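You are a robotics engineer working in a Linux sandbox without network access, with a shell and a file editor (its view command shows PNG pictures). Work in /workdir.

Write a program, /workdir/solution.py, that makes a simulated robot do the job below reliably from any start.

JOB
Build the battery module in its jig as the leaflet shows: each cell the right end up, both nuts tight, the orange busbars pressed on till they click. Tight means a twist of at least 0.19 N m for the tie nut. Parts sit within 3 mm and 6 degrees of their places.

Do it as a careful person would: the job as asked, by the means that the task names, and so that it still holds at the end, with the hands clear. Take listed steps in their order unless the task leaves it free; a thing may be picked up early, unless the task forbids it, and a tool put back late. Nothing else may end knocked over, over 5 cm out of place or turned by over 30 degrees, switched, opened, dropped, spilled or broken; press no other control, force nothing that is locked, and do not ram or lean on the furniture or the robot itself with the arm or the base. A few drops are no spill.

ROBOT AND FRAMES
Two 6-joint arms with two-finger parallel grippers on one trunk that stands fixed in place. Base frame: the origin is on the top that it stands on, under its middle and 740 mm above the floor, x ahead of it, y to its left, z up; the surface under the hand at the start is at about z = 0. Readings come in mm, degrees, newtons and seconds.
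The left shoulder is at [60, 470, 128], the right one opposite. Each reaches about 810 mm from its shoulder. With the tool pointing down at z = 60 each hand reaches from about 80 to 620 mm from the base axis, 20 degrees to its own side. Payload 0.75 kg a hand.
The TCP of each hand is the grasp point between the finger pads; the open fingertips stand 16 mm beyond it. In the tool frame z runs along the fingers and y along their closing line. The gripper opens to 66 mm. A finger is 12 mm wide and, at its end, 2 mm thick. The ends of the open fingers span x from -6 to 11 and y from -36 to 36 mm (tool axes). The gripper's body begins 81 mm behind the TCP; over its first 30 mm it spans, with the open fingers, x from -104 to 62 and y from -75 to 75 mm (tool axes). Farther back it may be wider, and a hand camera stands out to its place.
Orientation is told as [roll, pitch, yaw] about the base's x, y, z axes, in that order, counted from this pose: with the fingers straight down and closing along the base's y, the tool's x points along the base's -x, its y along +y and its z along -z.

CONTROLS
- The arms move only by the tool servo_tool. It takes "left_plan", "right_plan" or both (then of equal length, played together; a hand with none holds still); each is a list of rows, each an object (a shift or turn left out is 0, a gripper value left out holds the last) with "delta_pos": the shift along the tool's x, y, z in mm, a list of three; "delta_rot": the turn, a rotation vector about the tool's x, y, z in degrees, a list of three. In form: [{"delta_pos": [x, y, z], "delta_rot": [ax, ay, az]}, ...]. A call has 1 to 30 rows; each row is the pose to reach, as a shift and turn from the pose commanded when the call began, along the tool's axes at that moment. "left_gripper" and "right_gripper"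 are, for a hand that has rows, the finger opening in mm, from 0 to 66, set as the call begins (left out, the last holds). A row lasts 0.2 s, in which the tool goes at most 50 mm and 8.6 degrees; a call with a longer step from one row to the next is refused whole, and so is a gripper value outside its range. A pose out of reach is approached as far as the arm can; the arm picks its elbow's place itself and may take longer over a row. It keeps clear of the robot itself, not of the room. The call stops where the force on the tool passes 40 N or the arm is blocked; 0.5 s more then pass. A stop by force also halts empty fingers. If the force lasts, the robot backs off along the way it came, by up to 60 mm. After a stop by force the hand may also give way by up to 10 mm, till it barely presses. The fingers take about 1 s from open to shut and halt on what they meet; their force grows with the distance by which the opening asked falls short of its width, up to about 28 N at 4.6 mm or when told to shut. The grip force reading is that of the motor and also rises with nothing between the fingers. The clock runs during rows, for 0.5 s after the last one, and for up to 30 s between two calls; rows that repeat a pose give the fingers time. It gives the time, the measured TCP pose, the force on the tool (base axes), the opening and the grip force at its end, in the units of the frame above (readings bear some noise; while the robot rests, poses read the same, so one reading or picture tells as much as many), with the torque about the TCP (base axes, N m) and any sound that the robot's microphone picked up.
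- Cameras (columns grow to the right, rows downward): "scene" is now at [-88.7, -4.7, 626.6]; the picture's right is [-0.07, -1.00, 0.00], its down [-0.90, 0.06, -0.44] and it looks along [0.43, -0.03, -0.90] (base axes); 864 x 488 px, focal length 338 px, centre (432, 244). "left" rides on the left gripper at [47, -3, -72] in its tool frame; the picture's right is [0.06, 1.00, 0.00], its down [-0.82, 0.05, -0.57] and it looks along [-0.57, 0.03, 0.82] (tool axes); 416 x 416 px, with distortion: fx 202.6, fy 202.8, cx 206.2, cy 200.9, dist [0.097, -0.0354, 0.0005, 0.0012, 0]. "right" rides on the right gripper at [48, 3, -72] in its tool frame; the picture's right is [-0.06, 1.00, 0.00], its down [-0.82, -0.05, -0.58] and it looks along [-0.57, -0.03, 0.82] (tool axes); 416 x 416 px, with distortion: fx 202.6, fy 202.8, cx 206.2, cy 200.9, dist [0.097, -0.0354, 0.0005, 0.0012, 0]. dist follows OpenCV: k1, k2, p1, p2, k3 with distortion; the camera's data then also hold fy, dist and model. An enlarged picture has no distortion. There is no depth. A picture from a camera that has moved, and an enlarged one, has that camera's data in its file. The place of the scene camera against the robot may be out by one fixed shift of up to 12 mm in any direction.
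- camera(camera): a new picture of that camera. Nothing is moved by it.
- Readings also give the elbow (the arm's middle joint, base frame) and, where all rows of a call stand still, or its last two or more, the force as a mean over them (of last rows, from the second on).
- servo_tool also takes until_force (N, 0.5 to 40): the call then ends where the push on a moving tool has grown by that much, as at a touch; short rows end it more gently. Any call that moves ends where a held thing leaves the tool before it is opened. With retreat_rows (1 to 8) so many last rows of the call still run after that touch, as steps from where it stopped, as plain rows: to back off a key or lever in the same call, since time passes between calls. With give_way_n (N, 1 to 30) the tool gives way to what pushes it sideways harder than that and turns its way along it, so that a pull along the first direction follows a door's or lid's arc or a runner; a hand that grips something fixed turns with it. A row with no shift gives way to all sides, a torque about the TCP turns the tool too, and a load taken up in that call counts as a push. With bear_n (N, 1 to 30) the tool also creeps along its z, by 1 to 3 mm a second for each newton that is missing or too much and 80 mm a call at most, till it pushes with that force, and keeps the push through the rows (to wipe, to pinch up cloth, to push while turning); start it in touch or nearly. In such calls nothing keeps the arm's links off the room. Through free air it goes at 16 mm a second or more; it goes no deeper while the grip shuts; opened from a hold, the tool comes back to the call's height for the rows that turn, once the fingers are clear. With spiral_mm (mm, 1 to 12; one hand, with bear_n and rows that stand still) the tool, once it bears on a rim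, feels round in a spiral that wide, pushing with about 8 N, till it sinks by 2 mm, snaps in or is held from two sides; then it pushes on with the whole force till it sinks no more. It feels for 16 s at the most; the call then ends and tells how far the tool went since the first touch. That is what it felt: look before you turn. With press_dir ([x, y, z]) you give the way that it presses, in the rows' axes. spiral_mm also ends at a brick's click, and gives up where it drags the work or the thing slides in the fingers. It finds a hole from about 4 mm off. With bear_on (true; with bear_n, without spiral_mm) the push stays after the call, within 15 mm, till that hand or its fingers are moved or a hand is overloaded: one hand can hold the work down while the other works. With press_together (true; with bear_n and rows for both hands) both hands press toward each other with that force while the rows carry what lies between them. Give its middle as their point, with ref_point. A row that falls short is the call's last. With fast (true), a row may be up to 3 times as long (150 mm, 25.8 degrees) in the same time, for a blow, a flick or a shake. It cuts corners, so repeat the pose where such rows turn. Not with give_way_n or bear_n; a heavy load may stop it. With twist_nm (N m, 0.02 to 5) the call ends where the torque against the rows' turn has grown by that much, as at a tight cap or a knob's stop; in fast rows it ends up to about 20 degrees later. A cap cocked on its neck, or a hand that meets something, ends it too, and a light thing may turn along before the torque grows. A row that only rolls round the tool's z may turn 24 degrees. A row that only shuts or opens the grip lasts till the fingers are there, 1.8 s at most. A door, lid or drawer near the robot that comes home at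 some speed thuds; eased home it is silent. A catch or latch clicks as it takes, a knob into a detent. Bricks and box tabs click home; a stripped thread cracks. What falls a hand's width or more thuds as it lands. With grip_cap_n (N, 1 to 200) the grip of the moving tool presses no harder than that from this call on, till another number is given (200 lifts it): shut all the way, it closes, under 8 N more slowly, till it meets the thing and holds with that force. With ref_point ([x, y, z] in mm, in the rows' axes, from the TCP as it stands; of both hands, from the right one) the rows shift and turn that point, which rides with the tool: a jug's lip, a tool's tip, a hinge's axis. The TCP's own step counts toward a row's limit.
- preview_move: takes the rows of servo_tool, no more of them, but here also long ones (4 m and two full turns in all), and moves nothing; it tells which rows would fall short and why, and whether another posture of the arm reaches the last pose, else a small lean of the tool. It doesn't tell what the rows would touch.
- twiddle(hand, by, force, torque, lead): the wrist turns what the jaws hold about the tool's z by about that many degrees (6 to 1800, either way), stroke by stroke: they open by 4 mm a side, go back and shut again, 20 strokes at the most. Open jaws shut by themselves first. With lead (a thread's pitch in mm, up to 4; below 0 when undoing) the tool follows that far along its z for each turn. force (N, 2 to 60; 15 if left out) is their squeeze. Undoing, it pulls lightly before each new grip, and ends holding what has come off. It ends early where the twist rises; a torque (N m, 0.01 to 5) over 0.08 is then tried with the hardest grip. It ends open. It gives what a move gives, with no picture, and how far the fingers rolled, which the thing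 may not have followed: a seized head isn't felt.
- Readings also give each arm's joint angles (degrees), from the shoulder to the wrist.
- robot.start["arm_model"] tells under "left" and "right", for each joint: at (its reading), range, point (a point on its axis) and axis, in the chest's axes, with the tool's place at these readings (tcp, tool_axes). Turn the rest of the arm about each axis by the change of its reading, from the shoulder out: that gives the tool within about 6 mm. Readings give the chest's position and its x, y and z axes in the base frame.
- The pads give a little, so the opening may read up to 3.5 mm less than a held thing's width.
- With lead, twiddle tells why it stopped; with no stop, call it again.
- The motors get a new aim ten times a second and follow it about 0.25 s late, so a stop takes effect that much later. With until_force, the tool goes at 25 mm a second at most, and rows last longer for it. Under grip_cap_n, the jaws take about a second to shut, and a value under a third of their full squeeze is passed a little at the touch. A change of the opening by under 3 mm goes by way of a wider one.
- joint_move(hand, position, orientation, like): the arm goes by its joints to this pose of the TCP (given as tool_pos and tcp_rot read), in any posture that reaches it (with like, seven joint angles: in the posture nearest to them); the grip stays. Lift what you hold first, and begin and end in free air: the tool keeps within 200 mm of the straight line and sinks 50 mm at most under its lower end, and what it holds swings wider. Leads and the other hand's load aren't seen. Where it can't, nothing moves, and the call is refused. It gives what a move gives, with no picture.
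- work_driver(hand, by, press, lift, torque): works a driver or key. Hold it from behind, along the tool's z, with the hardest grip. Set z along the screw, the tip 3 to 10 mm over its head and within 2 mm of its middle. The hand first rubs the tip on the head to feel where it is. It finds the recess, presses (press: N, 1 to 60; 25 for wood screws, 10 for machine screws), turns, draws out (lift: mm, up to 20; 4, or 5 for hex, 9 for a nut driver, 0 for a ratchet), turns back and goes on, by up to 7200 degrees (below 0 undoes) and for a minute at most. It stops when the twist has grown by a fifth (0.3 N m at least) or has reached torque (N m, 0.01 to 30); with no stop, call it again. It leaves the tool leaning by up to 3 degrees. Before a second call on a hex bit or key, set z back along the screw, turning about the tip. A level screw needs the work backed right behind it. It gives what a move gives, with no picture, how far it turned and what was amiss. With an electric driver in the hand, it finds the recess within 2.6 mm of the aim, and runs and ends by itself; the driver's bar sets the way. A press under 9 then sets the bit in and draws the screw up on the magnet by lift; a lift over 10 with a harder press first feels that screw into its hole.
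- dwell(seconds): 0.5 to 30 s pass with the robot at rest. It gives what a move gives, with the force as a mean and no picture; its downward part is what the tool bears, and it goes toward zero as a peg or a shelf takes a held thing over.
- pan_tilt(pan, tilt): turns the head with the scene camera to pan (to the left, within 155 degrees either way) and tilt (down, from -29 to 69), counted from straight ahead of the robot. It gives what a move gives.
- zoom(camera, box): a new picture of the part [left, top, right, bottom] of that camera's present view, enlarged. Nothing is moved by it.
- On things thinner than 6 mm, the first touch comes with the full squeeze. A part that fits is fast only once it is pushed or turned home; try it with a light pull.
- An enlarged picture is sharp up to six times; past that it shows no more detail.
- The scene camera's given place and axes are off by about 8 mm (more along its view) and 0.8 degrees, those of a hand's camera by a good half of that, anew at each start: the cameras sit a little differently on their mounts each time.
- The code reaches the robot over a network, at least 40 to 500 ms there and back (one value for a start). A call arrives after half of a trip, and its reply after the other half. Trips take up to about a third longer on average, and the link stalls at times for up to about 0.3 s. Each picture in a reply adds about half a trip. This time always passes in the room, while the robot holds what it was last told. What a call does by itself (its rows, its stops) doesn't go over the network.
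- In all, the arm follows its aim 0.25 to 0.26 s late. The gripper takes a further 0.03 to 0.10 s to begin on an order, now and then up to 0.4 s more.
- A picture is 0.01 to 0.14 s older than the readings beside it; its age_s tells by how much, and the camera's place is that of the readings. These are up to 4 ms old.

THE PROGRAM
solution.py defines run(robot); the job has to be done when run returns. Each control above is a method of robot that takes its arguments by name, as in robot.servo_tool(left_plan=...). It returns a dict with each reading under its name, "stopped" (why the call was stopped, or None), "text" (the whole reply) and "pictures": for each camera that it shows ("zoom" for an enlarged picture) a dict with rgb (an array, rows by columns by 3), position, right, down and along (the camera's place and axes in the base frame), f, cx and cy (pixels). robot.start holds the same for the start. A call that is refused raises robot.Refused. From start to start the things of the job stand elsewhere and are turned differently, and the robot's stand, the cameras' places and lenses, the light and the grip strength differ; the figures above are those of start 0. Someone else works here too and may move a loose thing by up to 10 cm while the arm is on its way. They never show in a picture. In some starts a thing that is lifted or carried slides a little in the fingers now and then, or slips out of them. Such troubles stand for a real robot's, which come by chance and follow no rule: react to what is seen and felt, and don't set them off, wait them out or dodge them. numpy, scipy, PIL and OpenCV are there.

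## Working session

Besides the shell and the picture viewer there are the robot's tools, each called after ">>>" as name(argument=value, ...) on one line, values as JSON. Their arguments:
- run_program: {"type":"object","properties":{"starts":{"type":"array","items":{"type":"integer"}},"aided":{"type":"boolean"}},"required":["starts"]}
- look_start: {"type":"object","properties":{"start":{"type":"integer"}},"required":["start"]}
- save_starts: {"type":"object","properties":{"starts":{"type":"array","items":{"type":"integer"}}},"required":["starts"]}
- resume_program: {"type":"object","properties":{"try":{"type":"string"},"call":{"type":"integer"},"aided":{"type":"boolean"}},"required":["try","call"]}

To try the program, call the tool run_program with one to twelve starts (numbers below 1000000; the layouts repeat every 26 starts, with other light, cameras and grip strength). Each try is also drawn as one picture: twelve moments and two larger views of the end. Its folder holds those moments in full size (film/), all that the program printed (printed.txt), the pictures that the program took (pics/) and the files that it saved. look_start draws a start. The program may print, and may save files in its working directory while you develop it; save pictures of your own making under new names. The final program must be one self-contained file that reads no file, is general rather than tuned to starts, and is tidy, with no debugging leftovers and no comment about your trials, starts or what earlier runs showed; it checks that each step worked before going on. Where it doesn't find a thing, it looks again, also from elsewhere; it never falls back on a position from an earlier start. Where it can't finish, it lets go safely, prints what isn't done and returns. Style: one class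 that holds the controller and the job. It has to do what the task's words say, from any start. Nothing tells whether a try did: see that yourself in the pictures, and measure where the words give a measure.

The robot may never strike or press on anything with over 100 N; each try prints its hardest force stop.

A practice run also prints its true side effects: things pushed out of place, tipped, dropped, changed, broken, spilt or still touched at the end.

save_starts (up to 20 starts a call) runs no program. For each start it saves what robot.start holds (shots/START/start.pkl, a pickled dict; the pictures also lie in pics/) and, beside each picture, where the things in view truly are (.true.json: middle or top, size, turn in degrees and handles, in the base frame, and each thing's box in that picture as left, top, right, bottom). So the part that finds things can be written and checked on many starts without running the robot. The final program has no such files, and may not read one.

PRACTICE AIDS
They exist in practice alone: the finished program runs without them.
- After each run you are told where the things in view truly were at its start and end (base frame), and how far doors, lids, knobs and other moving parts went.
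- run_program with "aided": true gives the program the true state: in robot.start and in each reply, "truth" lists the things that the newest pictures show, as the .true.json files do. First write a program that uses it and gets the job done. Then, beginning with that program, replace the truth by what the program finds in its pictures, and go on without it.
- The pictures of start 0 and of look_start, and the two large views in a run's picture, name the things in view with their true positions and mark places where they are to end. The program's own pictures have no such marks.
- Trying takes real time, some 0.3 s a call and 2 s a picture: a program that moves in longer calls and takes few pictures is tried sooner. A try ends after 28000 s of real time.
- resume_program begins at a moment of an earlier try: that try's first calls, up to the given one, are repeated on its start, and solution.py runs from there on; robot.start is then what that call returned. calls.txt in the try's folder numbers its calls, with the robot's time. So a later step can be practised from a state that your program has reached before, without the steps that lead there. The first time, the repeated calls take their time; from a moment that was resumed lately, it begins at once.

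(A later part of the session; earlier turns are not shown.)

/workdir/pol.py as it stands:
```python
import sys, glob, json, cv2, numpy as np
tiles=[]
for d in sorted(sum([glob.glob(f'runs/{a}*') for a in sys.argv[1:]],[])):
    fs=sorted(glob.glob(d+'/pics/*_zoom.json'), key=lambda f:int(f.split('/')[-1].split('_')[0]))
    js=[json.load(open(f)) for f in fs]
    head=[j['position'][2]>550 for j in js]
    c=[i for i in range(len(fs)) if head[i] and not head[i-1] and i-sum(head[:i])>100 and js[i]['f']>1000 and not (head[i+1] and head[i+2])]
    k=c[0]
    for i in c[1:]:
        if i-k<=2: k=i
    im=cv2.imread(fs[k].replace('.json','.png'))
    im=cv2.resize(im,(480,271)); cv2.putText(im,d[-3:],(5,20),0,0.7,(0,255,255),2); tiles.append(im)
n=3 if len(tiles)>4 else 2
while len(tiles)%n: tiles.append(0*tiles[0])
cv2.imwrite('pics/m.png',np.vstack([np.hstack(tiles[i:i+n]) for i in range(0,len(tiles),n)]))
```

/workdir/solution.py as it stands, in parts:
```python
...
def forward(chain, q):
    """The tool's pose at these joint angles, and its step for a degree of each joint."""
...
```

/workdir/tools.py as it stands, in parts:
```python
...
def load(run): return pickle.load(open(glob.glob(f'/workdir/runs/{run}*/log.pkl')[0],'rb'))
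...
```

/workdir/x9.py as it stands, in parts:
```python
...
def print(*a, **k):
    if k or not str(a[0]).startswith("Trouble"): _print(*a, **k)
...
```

View /workdir/pics/m1.png

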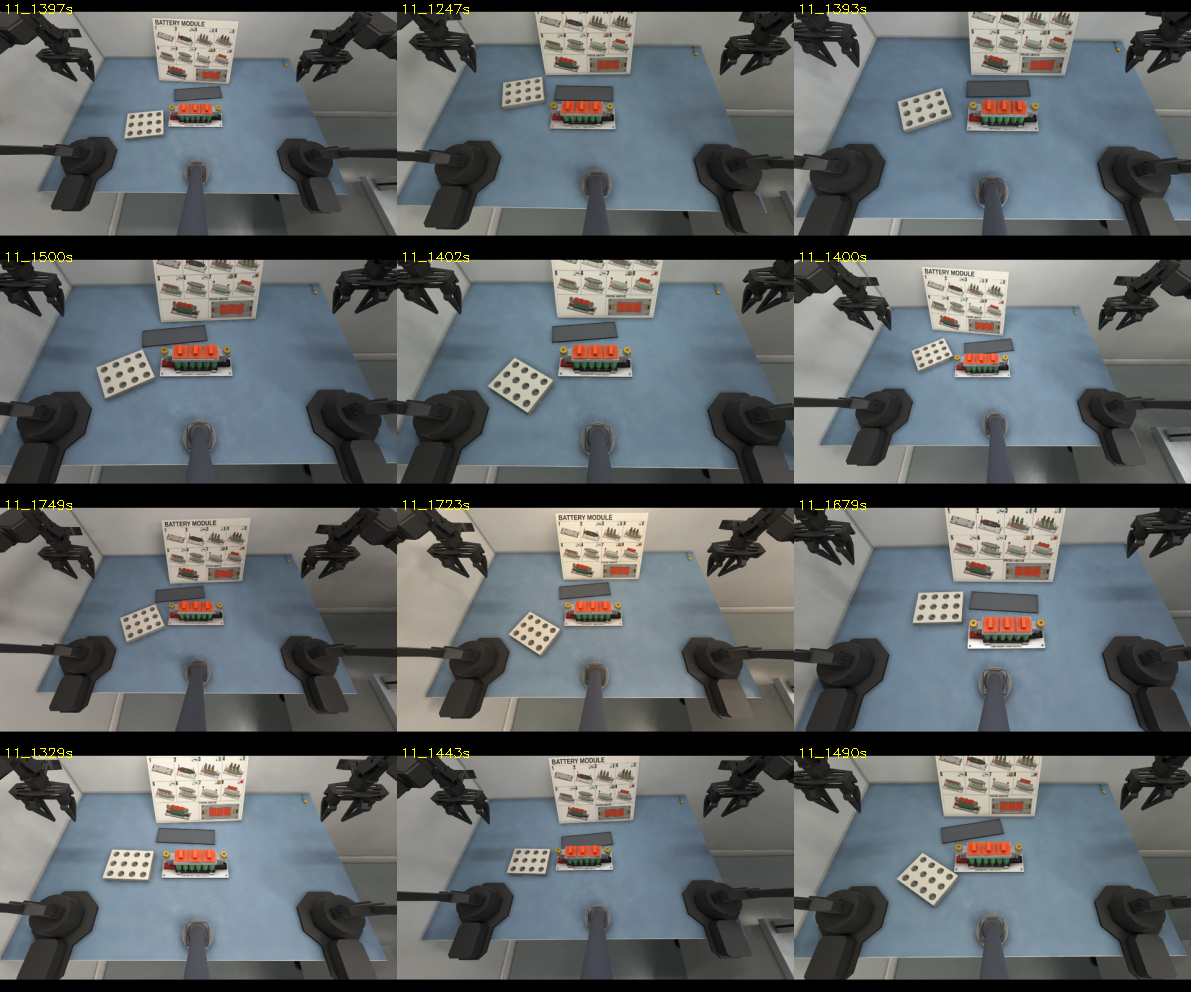

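View /workdir/pics/m2.png

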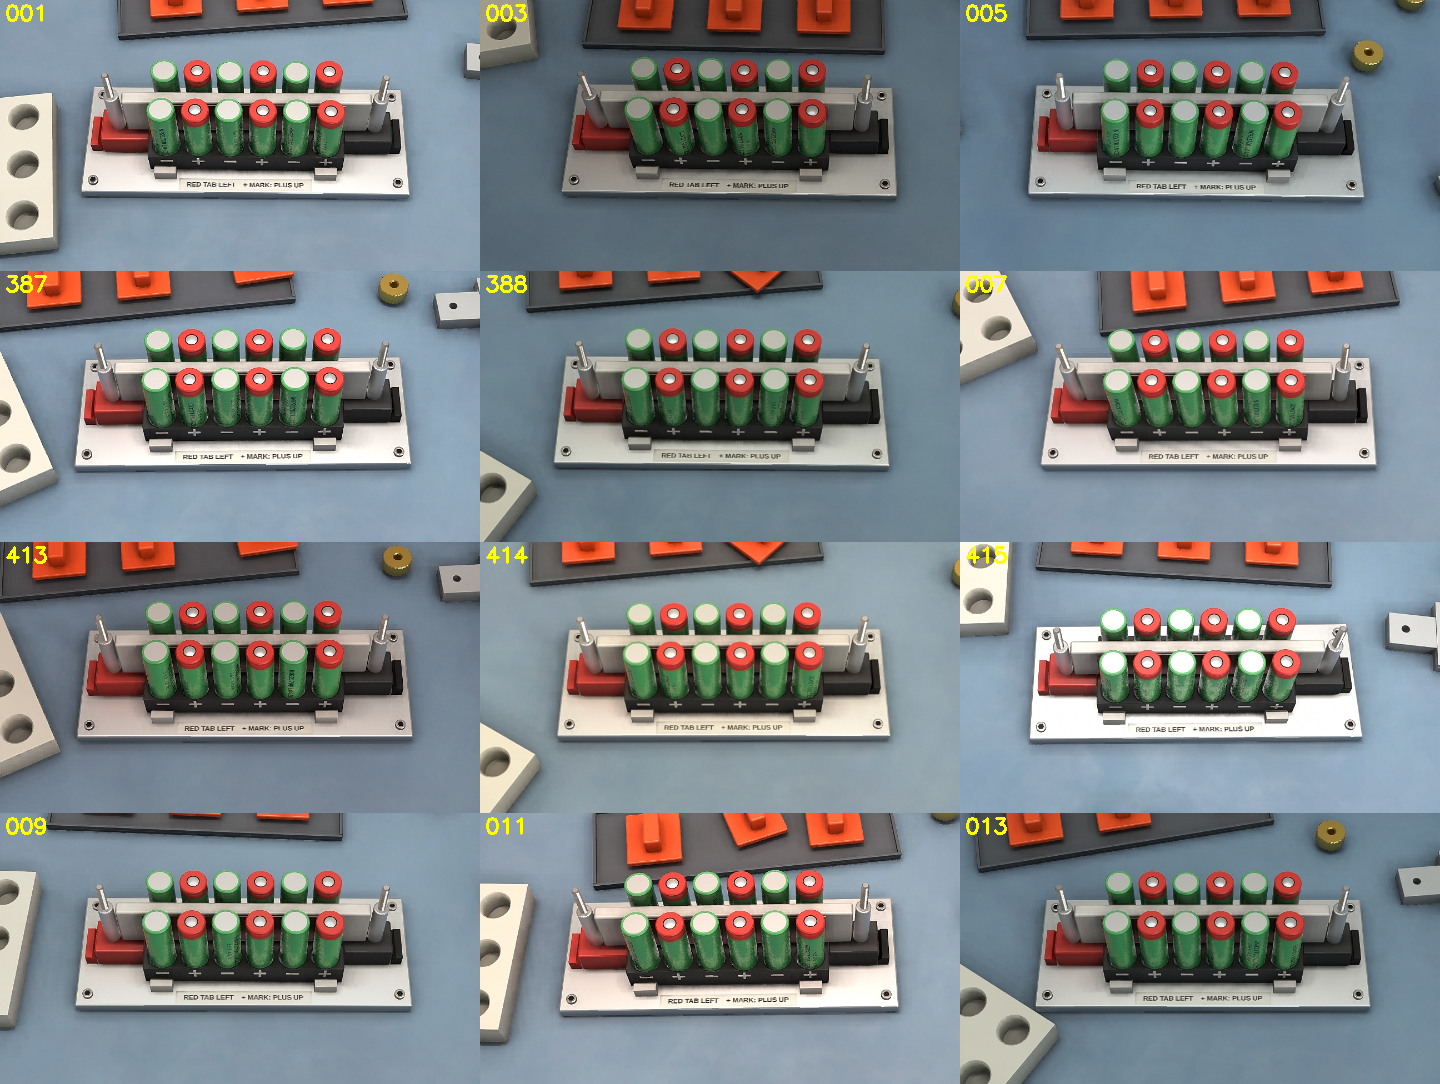

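View /workdir/pics/m.png

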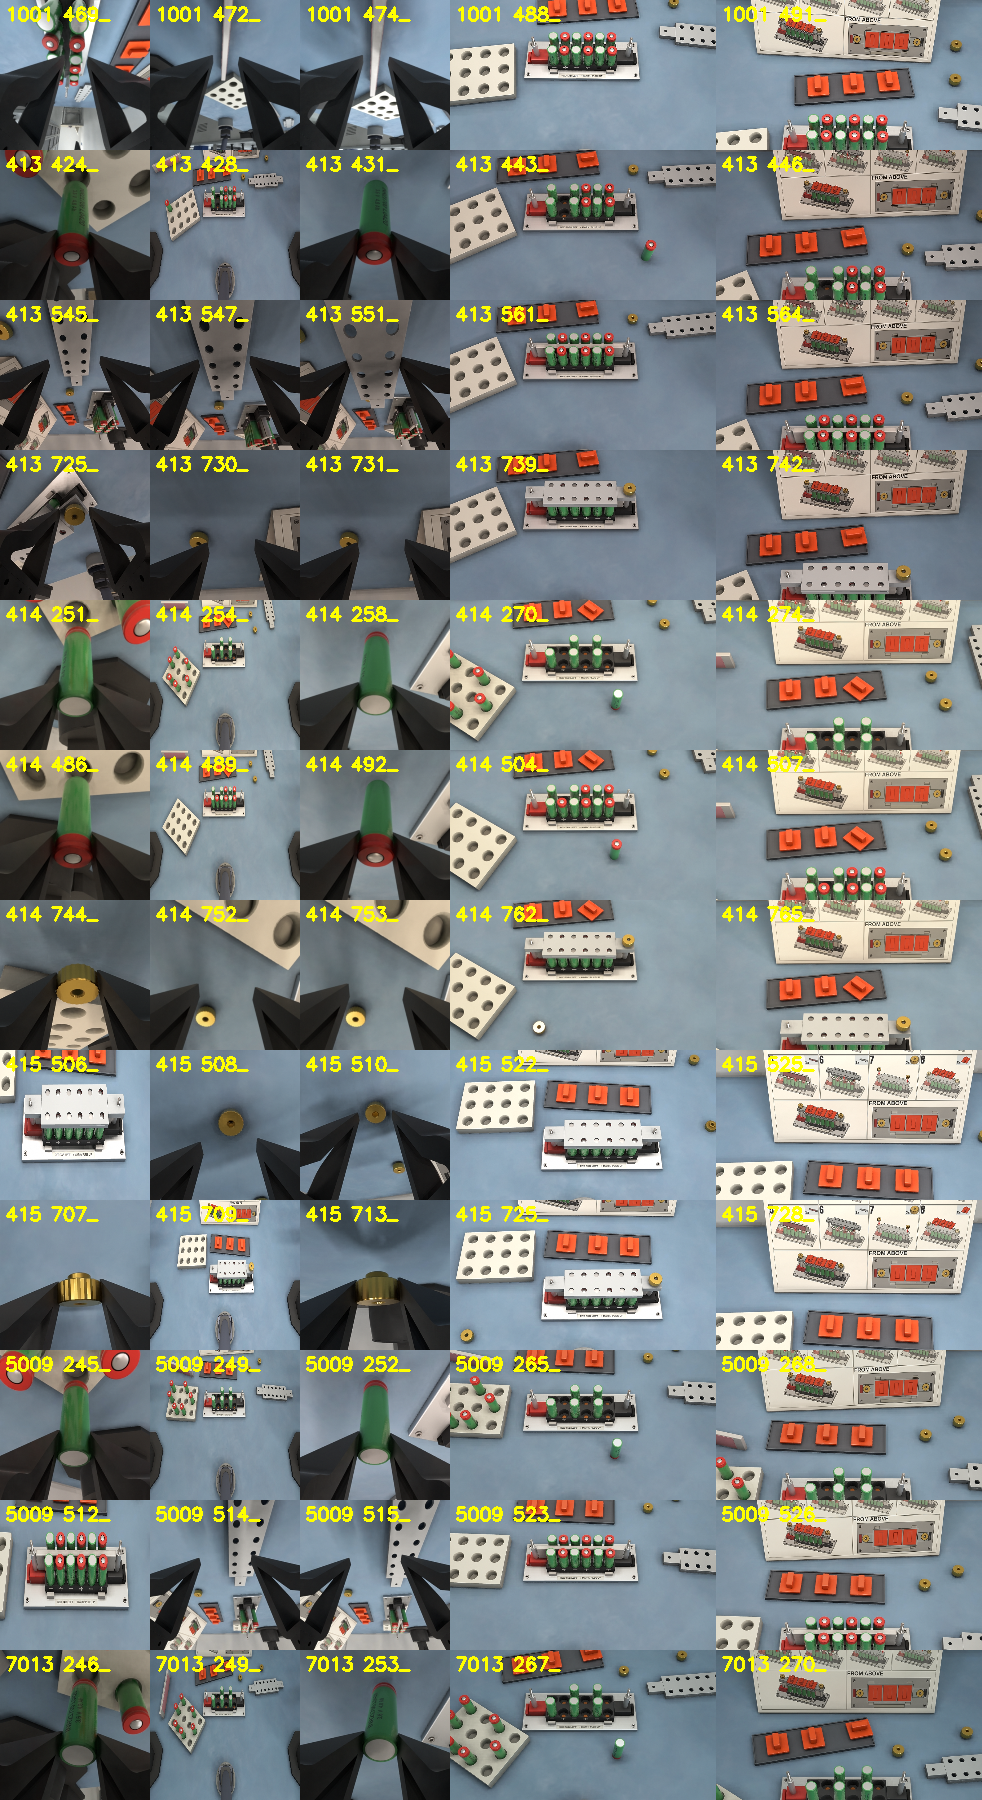

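```bash
cd /workdir && python pol.py 069 && python - <<'E'
import cv2,glob,re
import numpy as np
im=cv2.imread('pics/m.png'); cv2.imwrite('pics/m.png',cv2.resize(im,None,fx=0.7,fy=0.7,interpolation=cv2.INTER_AREA))
mx=[]
for f in glob.glob('runs/068_*/log.txt')+glob.glob('runs/064_*/log.txt'):
    for m in re.finditer(r'twists \[([^\]]*)\]',open(f).read()):
        mx.append(max(float(x) for x in re.findall(r'-?\d+\.?\d*',m.group(1))))
print(len(mx),np.sort(mx))
E
cmp solution.py old/final_069.py && cmp solution.py runs/071_start7013/solution.py && echo "same file as tried"
grep -n -i "truth\|open(\|#dev\|pickle\|\bstart [0-9]\|trial\|debug\|import " solution.py; grep -c "^class " solution.py; grep -n "print(" solution.py
cat runs/069_*/printed.txt runs/070_*/printed.txt runs/071_*/printed.txt | sort | uniq -c | sort -rn; grep -l Trouble runs/069_*/printed.txt runs/070_*/printed.txt runs/071_*/printed.txt | wc -l
python -c "
import glob
print(len({int(d.split('start')[1])%26 for r in ('069','070','071') for d in glob.glob(f'runs/{r}_start*')}))"
```

```text
63 [0.25 0.27 0.28 0.28 0.29 0.3  0.3  0.3  0.31 0.31 0.31 0.32 0.32 0.32
 0.32 0.32 0.33 0.33 0.33 0.34 0.34 0.34 0.35 0.36 0.36 0.36 0.36 0.36
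 0.36 0.36 0.37 0.37 0.37 0.37 0.37 0.38 0.38 0.38 0.38 0.38 0.39 0.39
 0.4  0.4  0.41 0.41 0.41 0.41 0.41 0.41 0.41 0.42 0.42 0.43 0.43 0.43
 0.43 0.44 0.44 0.44 0.45 0.47 0.47]
same file as tried
7:import itertools
8:import re
9:from collections import Counter
10:from types import SimpleNamespace as Record
12:import cv2
13:import numpy as np
14:from scipy.spatial import ConvexHull
15:from scipy.spatial.transform import Rotation
1
1774:                print(f'Trouble with {name}: {mishap}.')
1782:        print('Not done: ' + ', '.join(place.name for place in self.todo) if self.todo else 'The module is built.')
     36 The module is built.
      4 Trouble with a tie nut: it is not where it was seen.
      3 Trouble with the upper holder: it is not where it was seen.
      3 Trouble with a plus-up cell: it was set down and needs a new look.
      3 Trouble with a minus-up cell: it was set down and needs a new look.
      2 Trouble with a tie nut: it was set down and needs a new look.
      1 Trouble with the upper holder: it has slipped out of the hand.
      1 Trouble with the cooling plate: it is not in the hand.
      1 Trouble with a tie nut: it is not in the hand.
      1 Trouble with a tie nut: it has turned too far in the hand.
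      1 Trouble with a busbar: it is not in the hand.
12
26
```

View /workdir/pics/m.png

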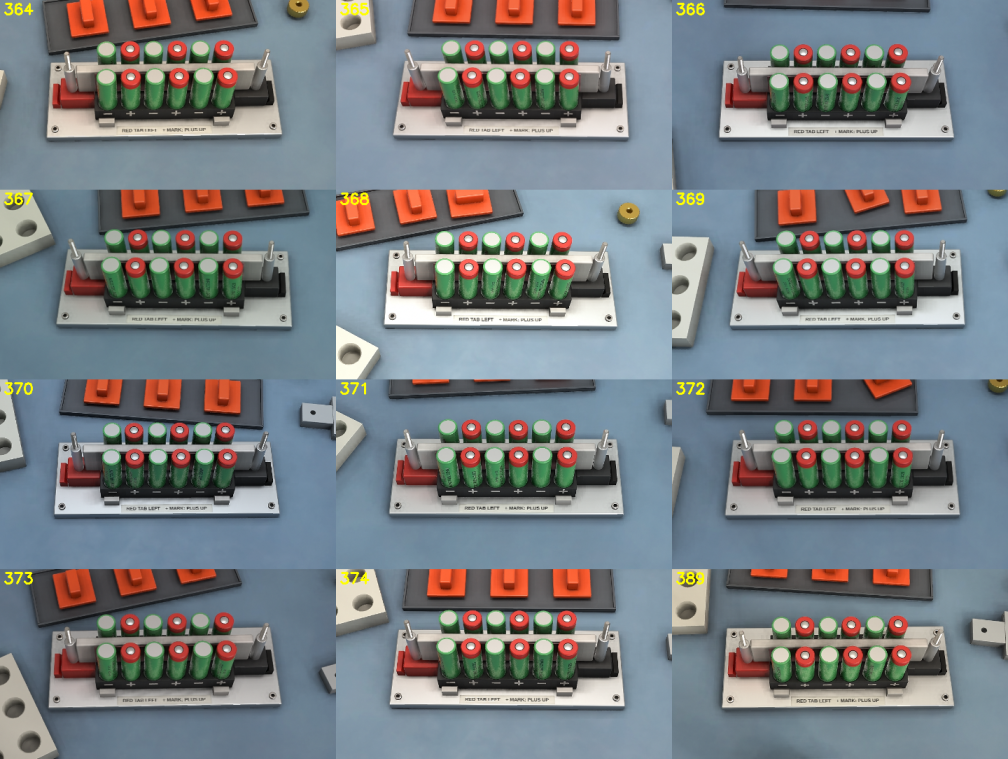

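```bash
cd /workdir && grep -h -A1 "twists" runs/068_start35[2-5]/log.txt | cut -c1-200 | head -40; echo; cat devtail.py | head -80; grep -n -A22 "def roll" solution.py
```

```text
[560] ** twists [-0.07  0.14  0.13  0.15  0.19  0.18  0.24  0.23  0.27  0.27]
[563]    r sees nut32 ok n=57 share=0.97 surp=0.9 step=[-0.29 -0.08  0.31  0.09 -0.12  0.  ]
--
[582] ** twists [0.2  0.23 0.22 0.26 0.27 0.38 0.36 0.33 0.09 0.27]
[585]    r sees nut32 ok n=56 share=0.97 surp=1.5 step=[-0.64  0.6   0.25  0.09 -0.02 -0.  ]
--
[735] ** twists [0.15 0.05 0.18 0.19 0.23 0.22 0.25 0.2  0.31 0.32]
[738]    l sees nut33 ok n=56 share=1.00 surp=1.4 step=[-0.41  0.83  0.37  0.01 -0.07  0.  ]
--
[750] ** twists [0.1  0.14 0.19 0.16 0.17 0.17 0.25 0.24 0.23 0.25]
[753]    l sees nut33 ok n=57 share=1.00 surp=1.2 step=[ 0.03  0.45  0.57 -0.04 -0.07  0.  ]
--
[765] ** twists [0.11 0.14 0.19 0.19 0.19 0.24 0.21 0.29 0.26 0.29]
[768]    l sees nut33 ok n=55 share=1.00 surp=1.2 step=[ 0.55 -0.23  0.45  0.02  0.02 -0.  ]
--
[780] ** twists [0.3  0.33 0.32 0.3  0.3  0.25 0.25 0.26 0.16 0.15]
[783]    l sees nut33 ok n=57 share=1.00 surp=2.0 step=[ 0.92 -0.04  0.59  0.16 -0.06  0.  ]
--
[559] ** twists [0.2  0.23 0.26 0.31 0.32 0.3  0.34 0.34 0.26 0.02]
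[562]    r sees nut33 ok n=59 share=0.94 surp=1.2 step=[ 0.47 -0.45 -0.51  0.15 -0.1   0.  ]
--
[723] ** twists [0.29 0.29 0.3  0.34 0.36 0.33 0.34 0.3  0.28 0.29]
[726]    l sees nut32 ok n=56 share=1.00 surp=1.1 step=[ 0.29  0.28  0.74 -0.07 -0.1  -0.  ]
--
[671] ** twists [0.06 0.13 0.15 0.16 0.21 0.25 0.24 0.26 0.24 0.33]
[674]    r sees nut32 ok n=56 share=0.94 surp=0.8 step=[-0.14 -0.51 -0.13  0.04  0.01  0.  ]
--
[799] ** twists [0.19 0.3  0.36 0.37 0.32 0.41]
[802]    l sees nut33 ok n=57 share=0.92 surp=1.6 step=[ 0.49  0.94  0.55  0.04 -0.12 -0.  ]
--
[597] ** twists [0.26 0.31 0.29 0.28 0.26 0.27 0.25 0.15 0.21 0.29]
[600]    r sees nut32 ok n=56 share=0.94 surp=1.4 step=[-0.86  0.15 -0.05  0.14 -0.08 -0.  ]
--
[604] ** twists [0.1  0.47]
[607]    r sees nut32 ok n=56 share=0.97 surp=1.0 step=[ 0.29  0.46 -0.42  0.06  0.02 -0.  ]
--
[754] ** twists [0.32 0.27 0.26 0.2  0.19 0.15 0.2  0.14 0.13 0.11]
[757]    l sees nut33 ok n=58 share=1.00 surp=0.7 step=[-0.09  0.22  0.5  -0.09  0.01  0.  ]
--
[766] ** twists [0.11 0.22 0.1  0.2  0.34 0.38 0.41]



# ================= development wrapper (not part of the final program)
import pickle, os, time
np.set_printoptions(precision=2, suppress=True, linewidth=170)
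class Tally:
    def __init__(s, robot): s.r = robot; s.truth = None; s.n = 0; s.start = robot.start; s.Refused = robot.Refused; s.texts = open('replies.txt', 'w')
    def __getattr__(s, name):
        f = getattr(s.r, name)
        def g(**k):
            s.n += 1; r = f(**k)
            if 'truth' in r: s.truth = r['truth']['things'] if isinstance(r['truth'], dict) else r['truth']
            if name not in ('zoom', 'camera'):
                extra = [l for l in r['text'].split('\n') if not l.startswith(('left_', 'right_', 'chest', 'head pan', 't:', 'left joints allow', 'right joints allow'))]
                if extra or r['stopped']: s.texts.write(f"{s.n} {name} {r['stopped']} {extra}\n"); s.texts.flush()
            return r
        return g
class Dev(Assembler):
    def __init__(s, robot):
        s.moves = []; s.views = []; s.log = open('log.txt', 'w'); s.cur = None; s.t0 = time.time(); os.makedirs('v', exist_ok=True)
        super().__init__(Tally(robot))
    def say(s, *a): print(f'[{s.robot.n}]', *a, file=s.log, flush=True)
    def note(s, *a): s.say('**', *a)
    def note_find(s, kind, grade, T, gs): s.say('found', kind, round(grade, 2), T[:3, 3], round(heading(T[:3, 0])))
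    def picture(s, camera, points=None):
        s.flush(); view = super().picture(camera, points)
        s.cur = dict(n=s.robot.n, im=None, view=view, marks=[], cam=camera.kind, matches=[], q={a.name: a.q.copy() for a in s.arms},
                     load={a.name: a.load.kind if a.load else None for a in s.arms}, opening={a.name: a.opening for a in s.arms}, camT=s.where(camera))
        return view
    def flush(s):
        c, s.cur = s.cur, None
        if c is None: return
        v = c.pop('view'); sc = 1.5 if c['cam'] != 'scene' else 1
        raw = np.clip(v.rgb[:, :, ::-1], 0, 255).astype(np.uint8)
        im = cv2.resize(raw, None, fx=sc, fy=sc, interpolation=cv2.INTER_CUBIC)
        for uv, col in c.pop('marks'):
            for u in uv:
                if np.all(np.abs(u) < 5000): cv2.circle(im, tuple(int(round(a)) for a in ((u + 0.5) * sc - 0.5) * 16), 12, col, -1, cv2.LINE_AA, 4)
        cv2.imwrite(f"v/{c['n']:04d}.jpg", im, [1, 85])
        c.update(f=v.f, centre=v.centre, told=v.told, im=cv2.imencode('.jpg', raw, [1, 96])[1]); s.views.append(c)
    def note_match(s, view, body, samples, expected, fit, found):
        T = nudge(expected, fit.step); R = s.where(view.camera)[:3, :3]
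        s.say(f'   {view.camera.kind[0]} sees {body.kind}{body.slot.start // 6} {"ok" if found else "NO"} n={len(samples[0])} share={fit.share:.2f} surp={fit.surprise:.1f} step={turned(R) @ fit.step}')
        if s.cur and s.cur['view'] is view:
            s.cur['marks'].append((project(view, apply(T, samples[0])), (0, 255, 255) if found else (255, 0, 255)))
            s.cur['matches'].append(dict(kind=body.kind, id=body.slot.start // 6, found=found, T=T, expected=expected, info=fit.information, pull=fit.pull, share=fit.share, samples=samples, parent=body.parent.kind if body.parent else None))
    def follow(s, arm, path, opening=None, free=True):
        s.cur_path = (np.array(path), arm.load.T.copy() if arm.load else None); super().follow(arm, path, opening, free)
    def note_move(s, arm, start, goal, way, free):
        s.moves.append(dict(path=s.cur_path[0], loadT=s.cur_path[1], n=s.robot.n, arm=arm.name, start=start.copy(), goal=goal.copy(), q=arm.q.copy(), aim=arm.aim.copy(), way=way, free=free, load=arm.load.kind if arm.load else None,
                            force=np.r_[s.reply[arm.name + '_force'], s.reply[arm.name + '_moment']], lag=arm.lag.copy()))
        e = gap(forward(arm.chain, arm.q)[0], forward(arm.chain, goal)[0])
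        s.say(f'{arm.name[0]} move {"" if free else "(contact) "}to {s.where(arm.tool)[:3, 3].round(1)} err={e} F={s.reply[arm.name + "_force"]} g={arm.opening} {s.reply["stopped"] or ""}')
    def note_clues(s, kinds, spot, clues):
        pickle.dump(dict(kinds=kinds, spot=spot, truth=s.robot.truth, clues=[dict(im=cv2.imencode('.jpg', np.clip(c.view.rgb[:, :, ::-1], 0, 255).astype(np.uint8), [1, 97])[1], f=c.view.f, centre=c.view.centre, inward=c.inward) for c in clues]), open(f'clues_{s.robot.n}.pkl', 'wb'))
    def state(s): return {k: v for k, v in vars(s).items() if k not in ('robot', 'log', 'moves', 'views', 'cur', 't0', 'reply', 'cur_path')}
    def checkpoint(s, name):
        s.say('CHECKPOINT', name, f't={s.reply["t"]} real={time.time() - s.t0:.0f}')
        lenses = [(c, c.lens) for c in [s.head] + [a.camera for a in s.arms]]
        for c, l in lenses: c.lens = Record(size=l.size, f=l.f, centre=l.centre)
        pickle.dump((s.robot.n, s.state(), {k: v for k, v in s.reply.items() if k != 'pictures'}), open(f'cp_{name}.pkl', 'wb'))
    def finish(s):
        s.flush(); pickle.dump(dict(moves=s.moves, views=s.views, chains={a.name: a.chain for a in s.arms}), open('dev.pkl', 'wb'))
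        print(f'calls {s.robot.n} t={s.reply["t"]} real={time.time() - s.t0:.0f} cpu={time.process_time():.0f}')
def resumed(robot, path):
    s = Dev.__new__(Dev); n, state, s.reply = pickle.load(open(path, 'rb')); vars(s).update(state)
    s.moves = []; s.views = []; s.log = open('log.txt', 'w'); s.cur = None; s.t0 = time.time(); os.makedirs('v', exist_ok=True)
    s.robot = Tally(robot); s.robot.n = n; vars(s).setdefault('searched', []); vars(s).setdefault('homes', {b.kind: b.home for b in s.bodies if hasattr(b, 'home')})
    for a in s.arms: a.fingers.shape = finger_model(a.opening)
    for b in s.bodies:
        if b.kind in MODELS and b.kind != "stand": b.shape = MODELS[b.kind]
        vars(b).setdefault('fallen', False); vars(b).setdefault('end_on', False)
    return s
532:def rolling(colour, righting):
533-    """A round part may fall over; it is then found by its colour, which is one of colour_masks.
534-
535-    It is stood up by grips that are given as (cost, tilt of the hand against its axis, pad),
536-    those that suit a lying part best coming first.
537-    """
538-    return dict(colour=colour, righting=righting)
539-
540-
541-ANY_SPIN = range(0, 360, 20)
542-CENTRED = [(tilt, 0) for tilt in (8, 0, 14, 20, 26, 32)]
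543-ANYWHERE = [(tilt, shift) for shift in (0, -25, 25) for tilt, _ in CENTRED]
544-BETWEEN_POSTS = [(12, 0), (6, 0), (17, 0), (12, -20), (12, -35), (22, -35), (6, 18), (0, 30), (-8, 38)]
545-CELL = Record(**sought(4, [0], 1.0, 0.4, 1.0, 28.0), **held(21, 33, 59, CELL_LENGTH, 0.05, CENTRED, ANY_SPIN),
546-              **fitted(82, 18, (10, -3), 0.7, proud=8.0),
547-              **rolling(0, [(0, 58, 59), (0, 35, 59), (0, 10, 59), (1, 70, 59), (3, 78, 59), (2, 58, 45), (12, 140, 12)]
548-                        + [(9 + (pad != 35), tilt, pad) for pad in (35, 55, 15) for tilt in (90, -90)]))
549-NUT = Record(**sought(0, [0], 1.0, 0.2, 0.2), **held(26, 38, 11, NUT_HEIGHT, 0, [(0, 0)], ANY_SPIN),
550-             **fitted(40, 14, (12, 10, 8, 3), 0.5, rest=6.0),
551-             **rolling(2, [(0, 48, 11), (0, 35, 11), (0, 20, 11), (0, 138, 6.5), (36, 90, 11), (36, -90, 11),
552-                           (50, 180, 8)]))
553-KINDS = dict(  # in the order in which they are sought
554-    jig=Record(**sought(0, range(-130, -49, 2), 2.0, 0.2, 0.05)),
--
1056:    def roll(self, arm, angle, **options):
1057-        """Turns the tool about its z with the last joint alone; False if it was stopped."""
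1058-        aim, count = arm.aim + arm.sense * angle * np.eye(6)[5], int(abs(angle) / 20) + 1
1059-        rows = [row(turn=angle * min(k / count, 1.0) * Z) for k in range(1, count + 2)]
1060-        done = self.servo(arm, rows, **options)
1061-        arm.aim = aim if done else arm.aim
1062-        return done
1063-
1064-    def lag_terms(self, arm, q, ways):
1065-        return lag_terms(arm.chain, q, ways, KINDS[arm.load.kind].mass if arm.load else 0.0)
1066-
1067-    def lead(self, arm, q, ways):
1068-        """The aim at which joints that move these ways come to rest at q."""
1069-        return q + (self.lag_terms(arm, q, ways) * arm.lag).sum(1)
1070-
1071-    def follow(self, arm, path, opening=None, free=True):
1072-        """Leads each joint along a path by as much as it trails; free moves also teach how much that is."""
1073-        start, steps, arm.parked = arm.q, np.diff([arm.q] + path, axis=0), False
1074-        ways = np.clip(steps * len(path) / 0.08, -1, 1)
1075-        aims = [self.lead(arm, q, way) for q, way in zip([start] + path, [ways[0], *ways])]
1076-        done = self.play(arm, aims + aims[-1:], opening)
1077-        if free and not done and arm.load and not self.holds(arm):
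1078-            raise RuntimeError('it has slipped out of the hand')
```

```bash
cd /workdir && cat > twist.py <<'E'
import glob,re,pickle,sys,numpy as np
import solution as S
sys.modules['__main__'].__dict__.update({k:v for k,v in vars(S).items() if not k.startswith('__')})
out=[]
for d in sorted(sum([glob.glob(f'runs/{r}_start*') for r in sys.argv[1:]],[])):
    try: D=pickle.load(open(d+'/dev.pkl','rb'))
    except Exception as e: print(d,e); continue
    fr={}
    for a in ('left','right'):
        m=[(np.sign((x['q']-x['start'])[5]), -S.forward(D['chains'][a],x['q'])[0][:3,2]@x['force'][3:]) for x in D['moves'] if x['arm']==a and x['free'] and abs((x['q']-x['start'])[5])>3]
        m=np.array(m); A=np.c_[m[:,0],np.ones(len(m))]; c=np.linalg.lstsq(A,m[:,1],rcond=None)[0]
        fr[a[0]]=(abs(c[0]),c[1],np.std(m[:,1]-A@c))
    L=open(d+'/log.txt').read()
    nuts={}
    for m in re.finditer(r'twists \[([^\]]*)\]\n\[\d+\]\s+(\w) sees (nut\d+)',L):
        t=np.array([float(x) for x in re.findall(r'-?\d+\.?\d*',m.group(1))])
        k=min(3,len(t)); best=np.convolve(t,np.ones(k)/k,'valid').max()
        if t[-1]>=0.395: best=max(best,t[-1]-0.06)
        key=(m.group(2),m.group(3)); nuts[key]=max(nuts.get(key,0),best)
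    row=[(k[0],round(v,2),round(fr[k[0]][0],3),round(fr[k[0]][1],3),round(fr[k[0]][2],3)) for k,v in nuts.items()]
    out+=[v-fr[k[0]][0]-fr[k[0]][1] for k,v in nuts.items()]
    print(d[-3:],' | '.join(' '.join(map(str,r)) for r in row))
print(np.sort(out).round(2))
E
python twist.py 064 068
```

```text
t25 r 0.36 0.007 0.007 0.028 | l 0.34 0.01 -0.0 0.026
308 r 0.41 0.008 -0.005 0.019 | l 0.3 0.008 0.003 0.027
311 r 0.38 0.001 0.012 0.028 | l 0.35 0.012 -0.0 0.02
312 r 0.39 0.007 0.004 0.026 | l 0.29 0.011 0.002 0.03
313 r 0.37 0.012 0.008 0.033 | l 0.38 0.012 -0.006 0.025
314 r 0.32 0.021 0.002 0.022 | l 0.28 0.01 -0.0 0.022
315 r 0.26 0.001 -0.005 0.028 | l 0.36 0.006 -0.005 0.025
316 r 0.3 0.005 -0.006 0.021 | l 0.35 0.004 -0.001 0.022
317 r 0.35 0.013 0.0 0.027 | l 0.36 0.004 0.007 0.019
318 r 0.38 0.002 0.002 0.019 | l 0.36 0.006 -0.0 0.019
319 r 0.35 0.004 -0.005 0.028 | l 0.3 0.002 0.002 0.023
337 r 0.35 0.006 0.006 0.021 | l 0.35 0.006 0.005 0.018
352 r 0.36 0.009 0.01 0.023 | l 0.32 0.011 -0.007 0.023
353 r 0.33 0.006 -0.006 0.027 | l 0.34 0.001 0.005 0.024
354 r 0.28 0.004 0.004 0.024 | l 0.37 0.012 -0.006 0.026
355 r 0.41 0.012 0.004 0.024 | l 0.38 0.01 -0.001 0.024
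356 r 0.35 0.002 -0.004 0.023 | l 0.37 0.01 -0.005 0.027
357 r 0.33 0.006 -0.004 0.028 | l 0.35 0.011 0.005 0.024
358 r 0.39 0.004 0.004 0.026 | l 0.36 0.001 -0.001 0.028
359 r 0.39 0.001 -0.007 0.027 | l 0.35 0.002 0.0 0.027
360 r 0.34 0.008 0.003 0.028 | l 0.35 0.012 -0.002 0.028
361 r 0.37 0.002 0.011 0.026 | l 0.35 0.009 0.001 0.026
362 r 0.35 0.002 -0.003 0.022 | l 0.32 0.009 0.004 0.024
363 r 0.4 0.007 0.017 0.028 | l 0.37 0.013 0.0 0.028
[0.27 0.27 0.27 0.28 0.29 0.29 0.3  0.3  0.3  0.31 0.33 0.33 0.33 0.33
 0.33 0.34 0.34 0.34 0.34 0.34 0.34 0.34 0.34 0.35 0.35 0.35 0.35 0.35
 0.35 0.35 0.35 0.35 0.36 0.36 0.36 0.36 0.36 0.37 0.37 0.37 0.37 0.37
 0.37 0.38 0.38 0.39 0.4  0.41]
```

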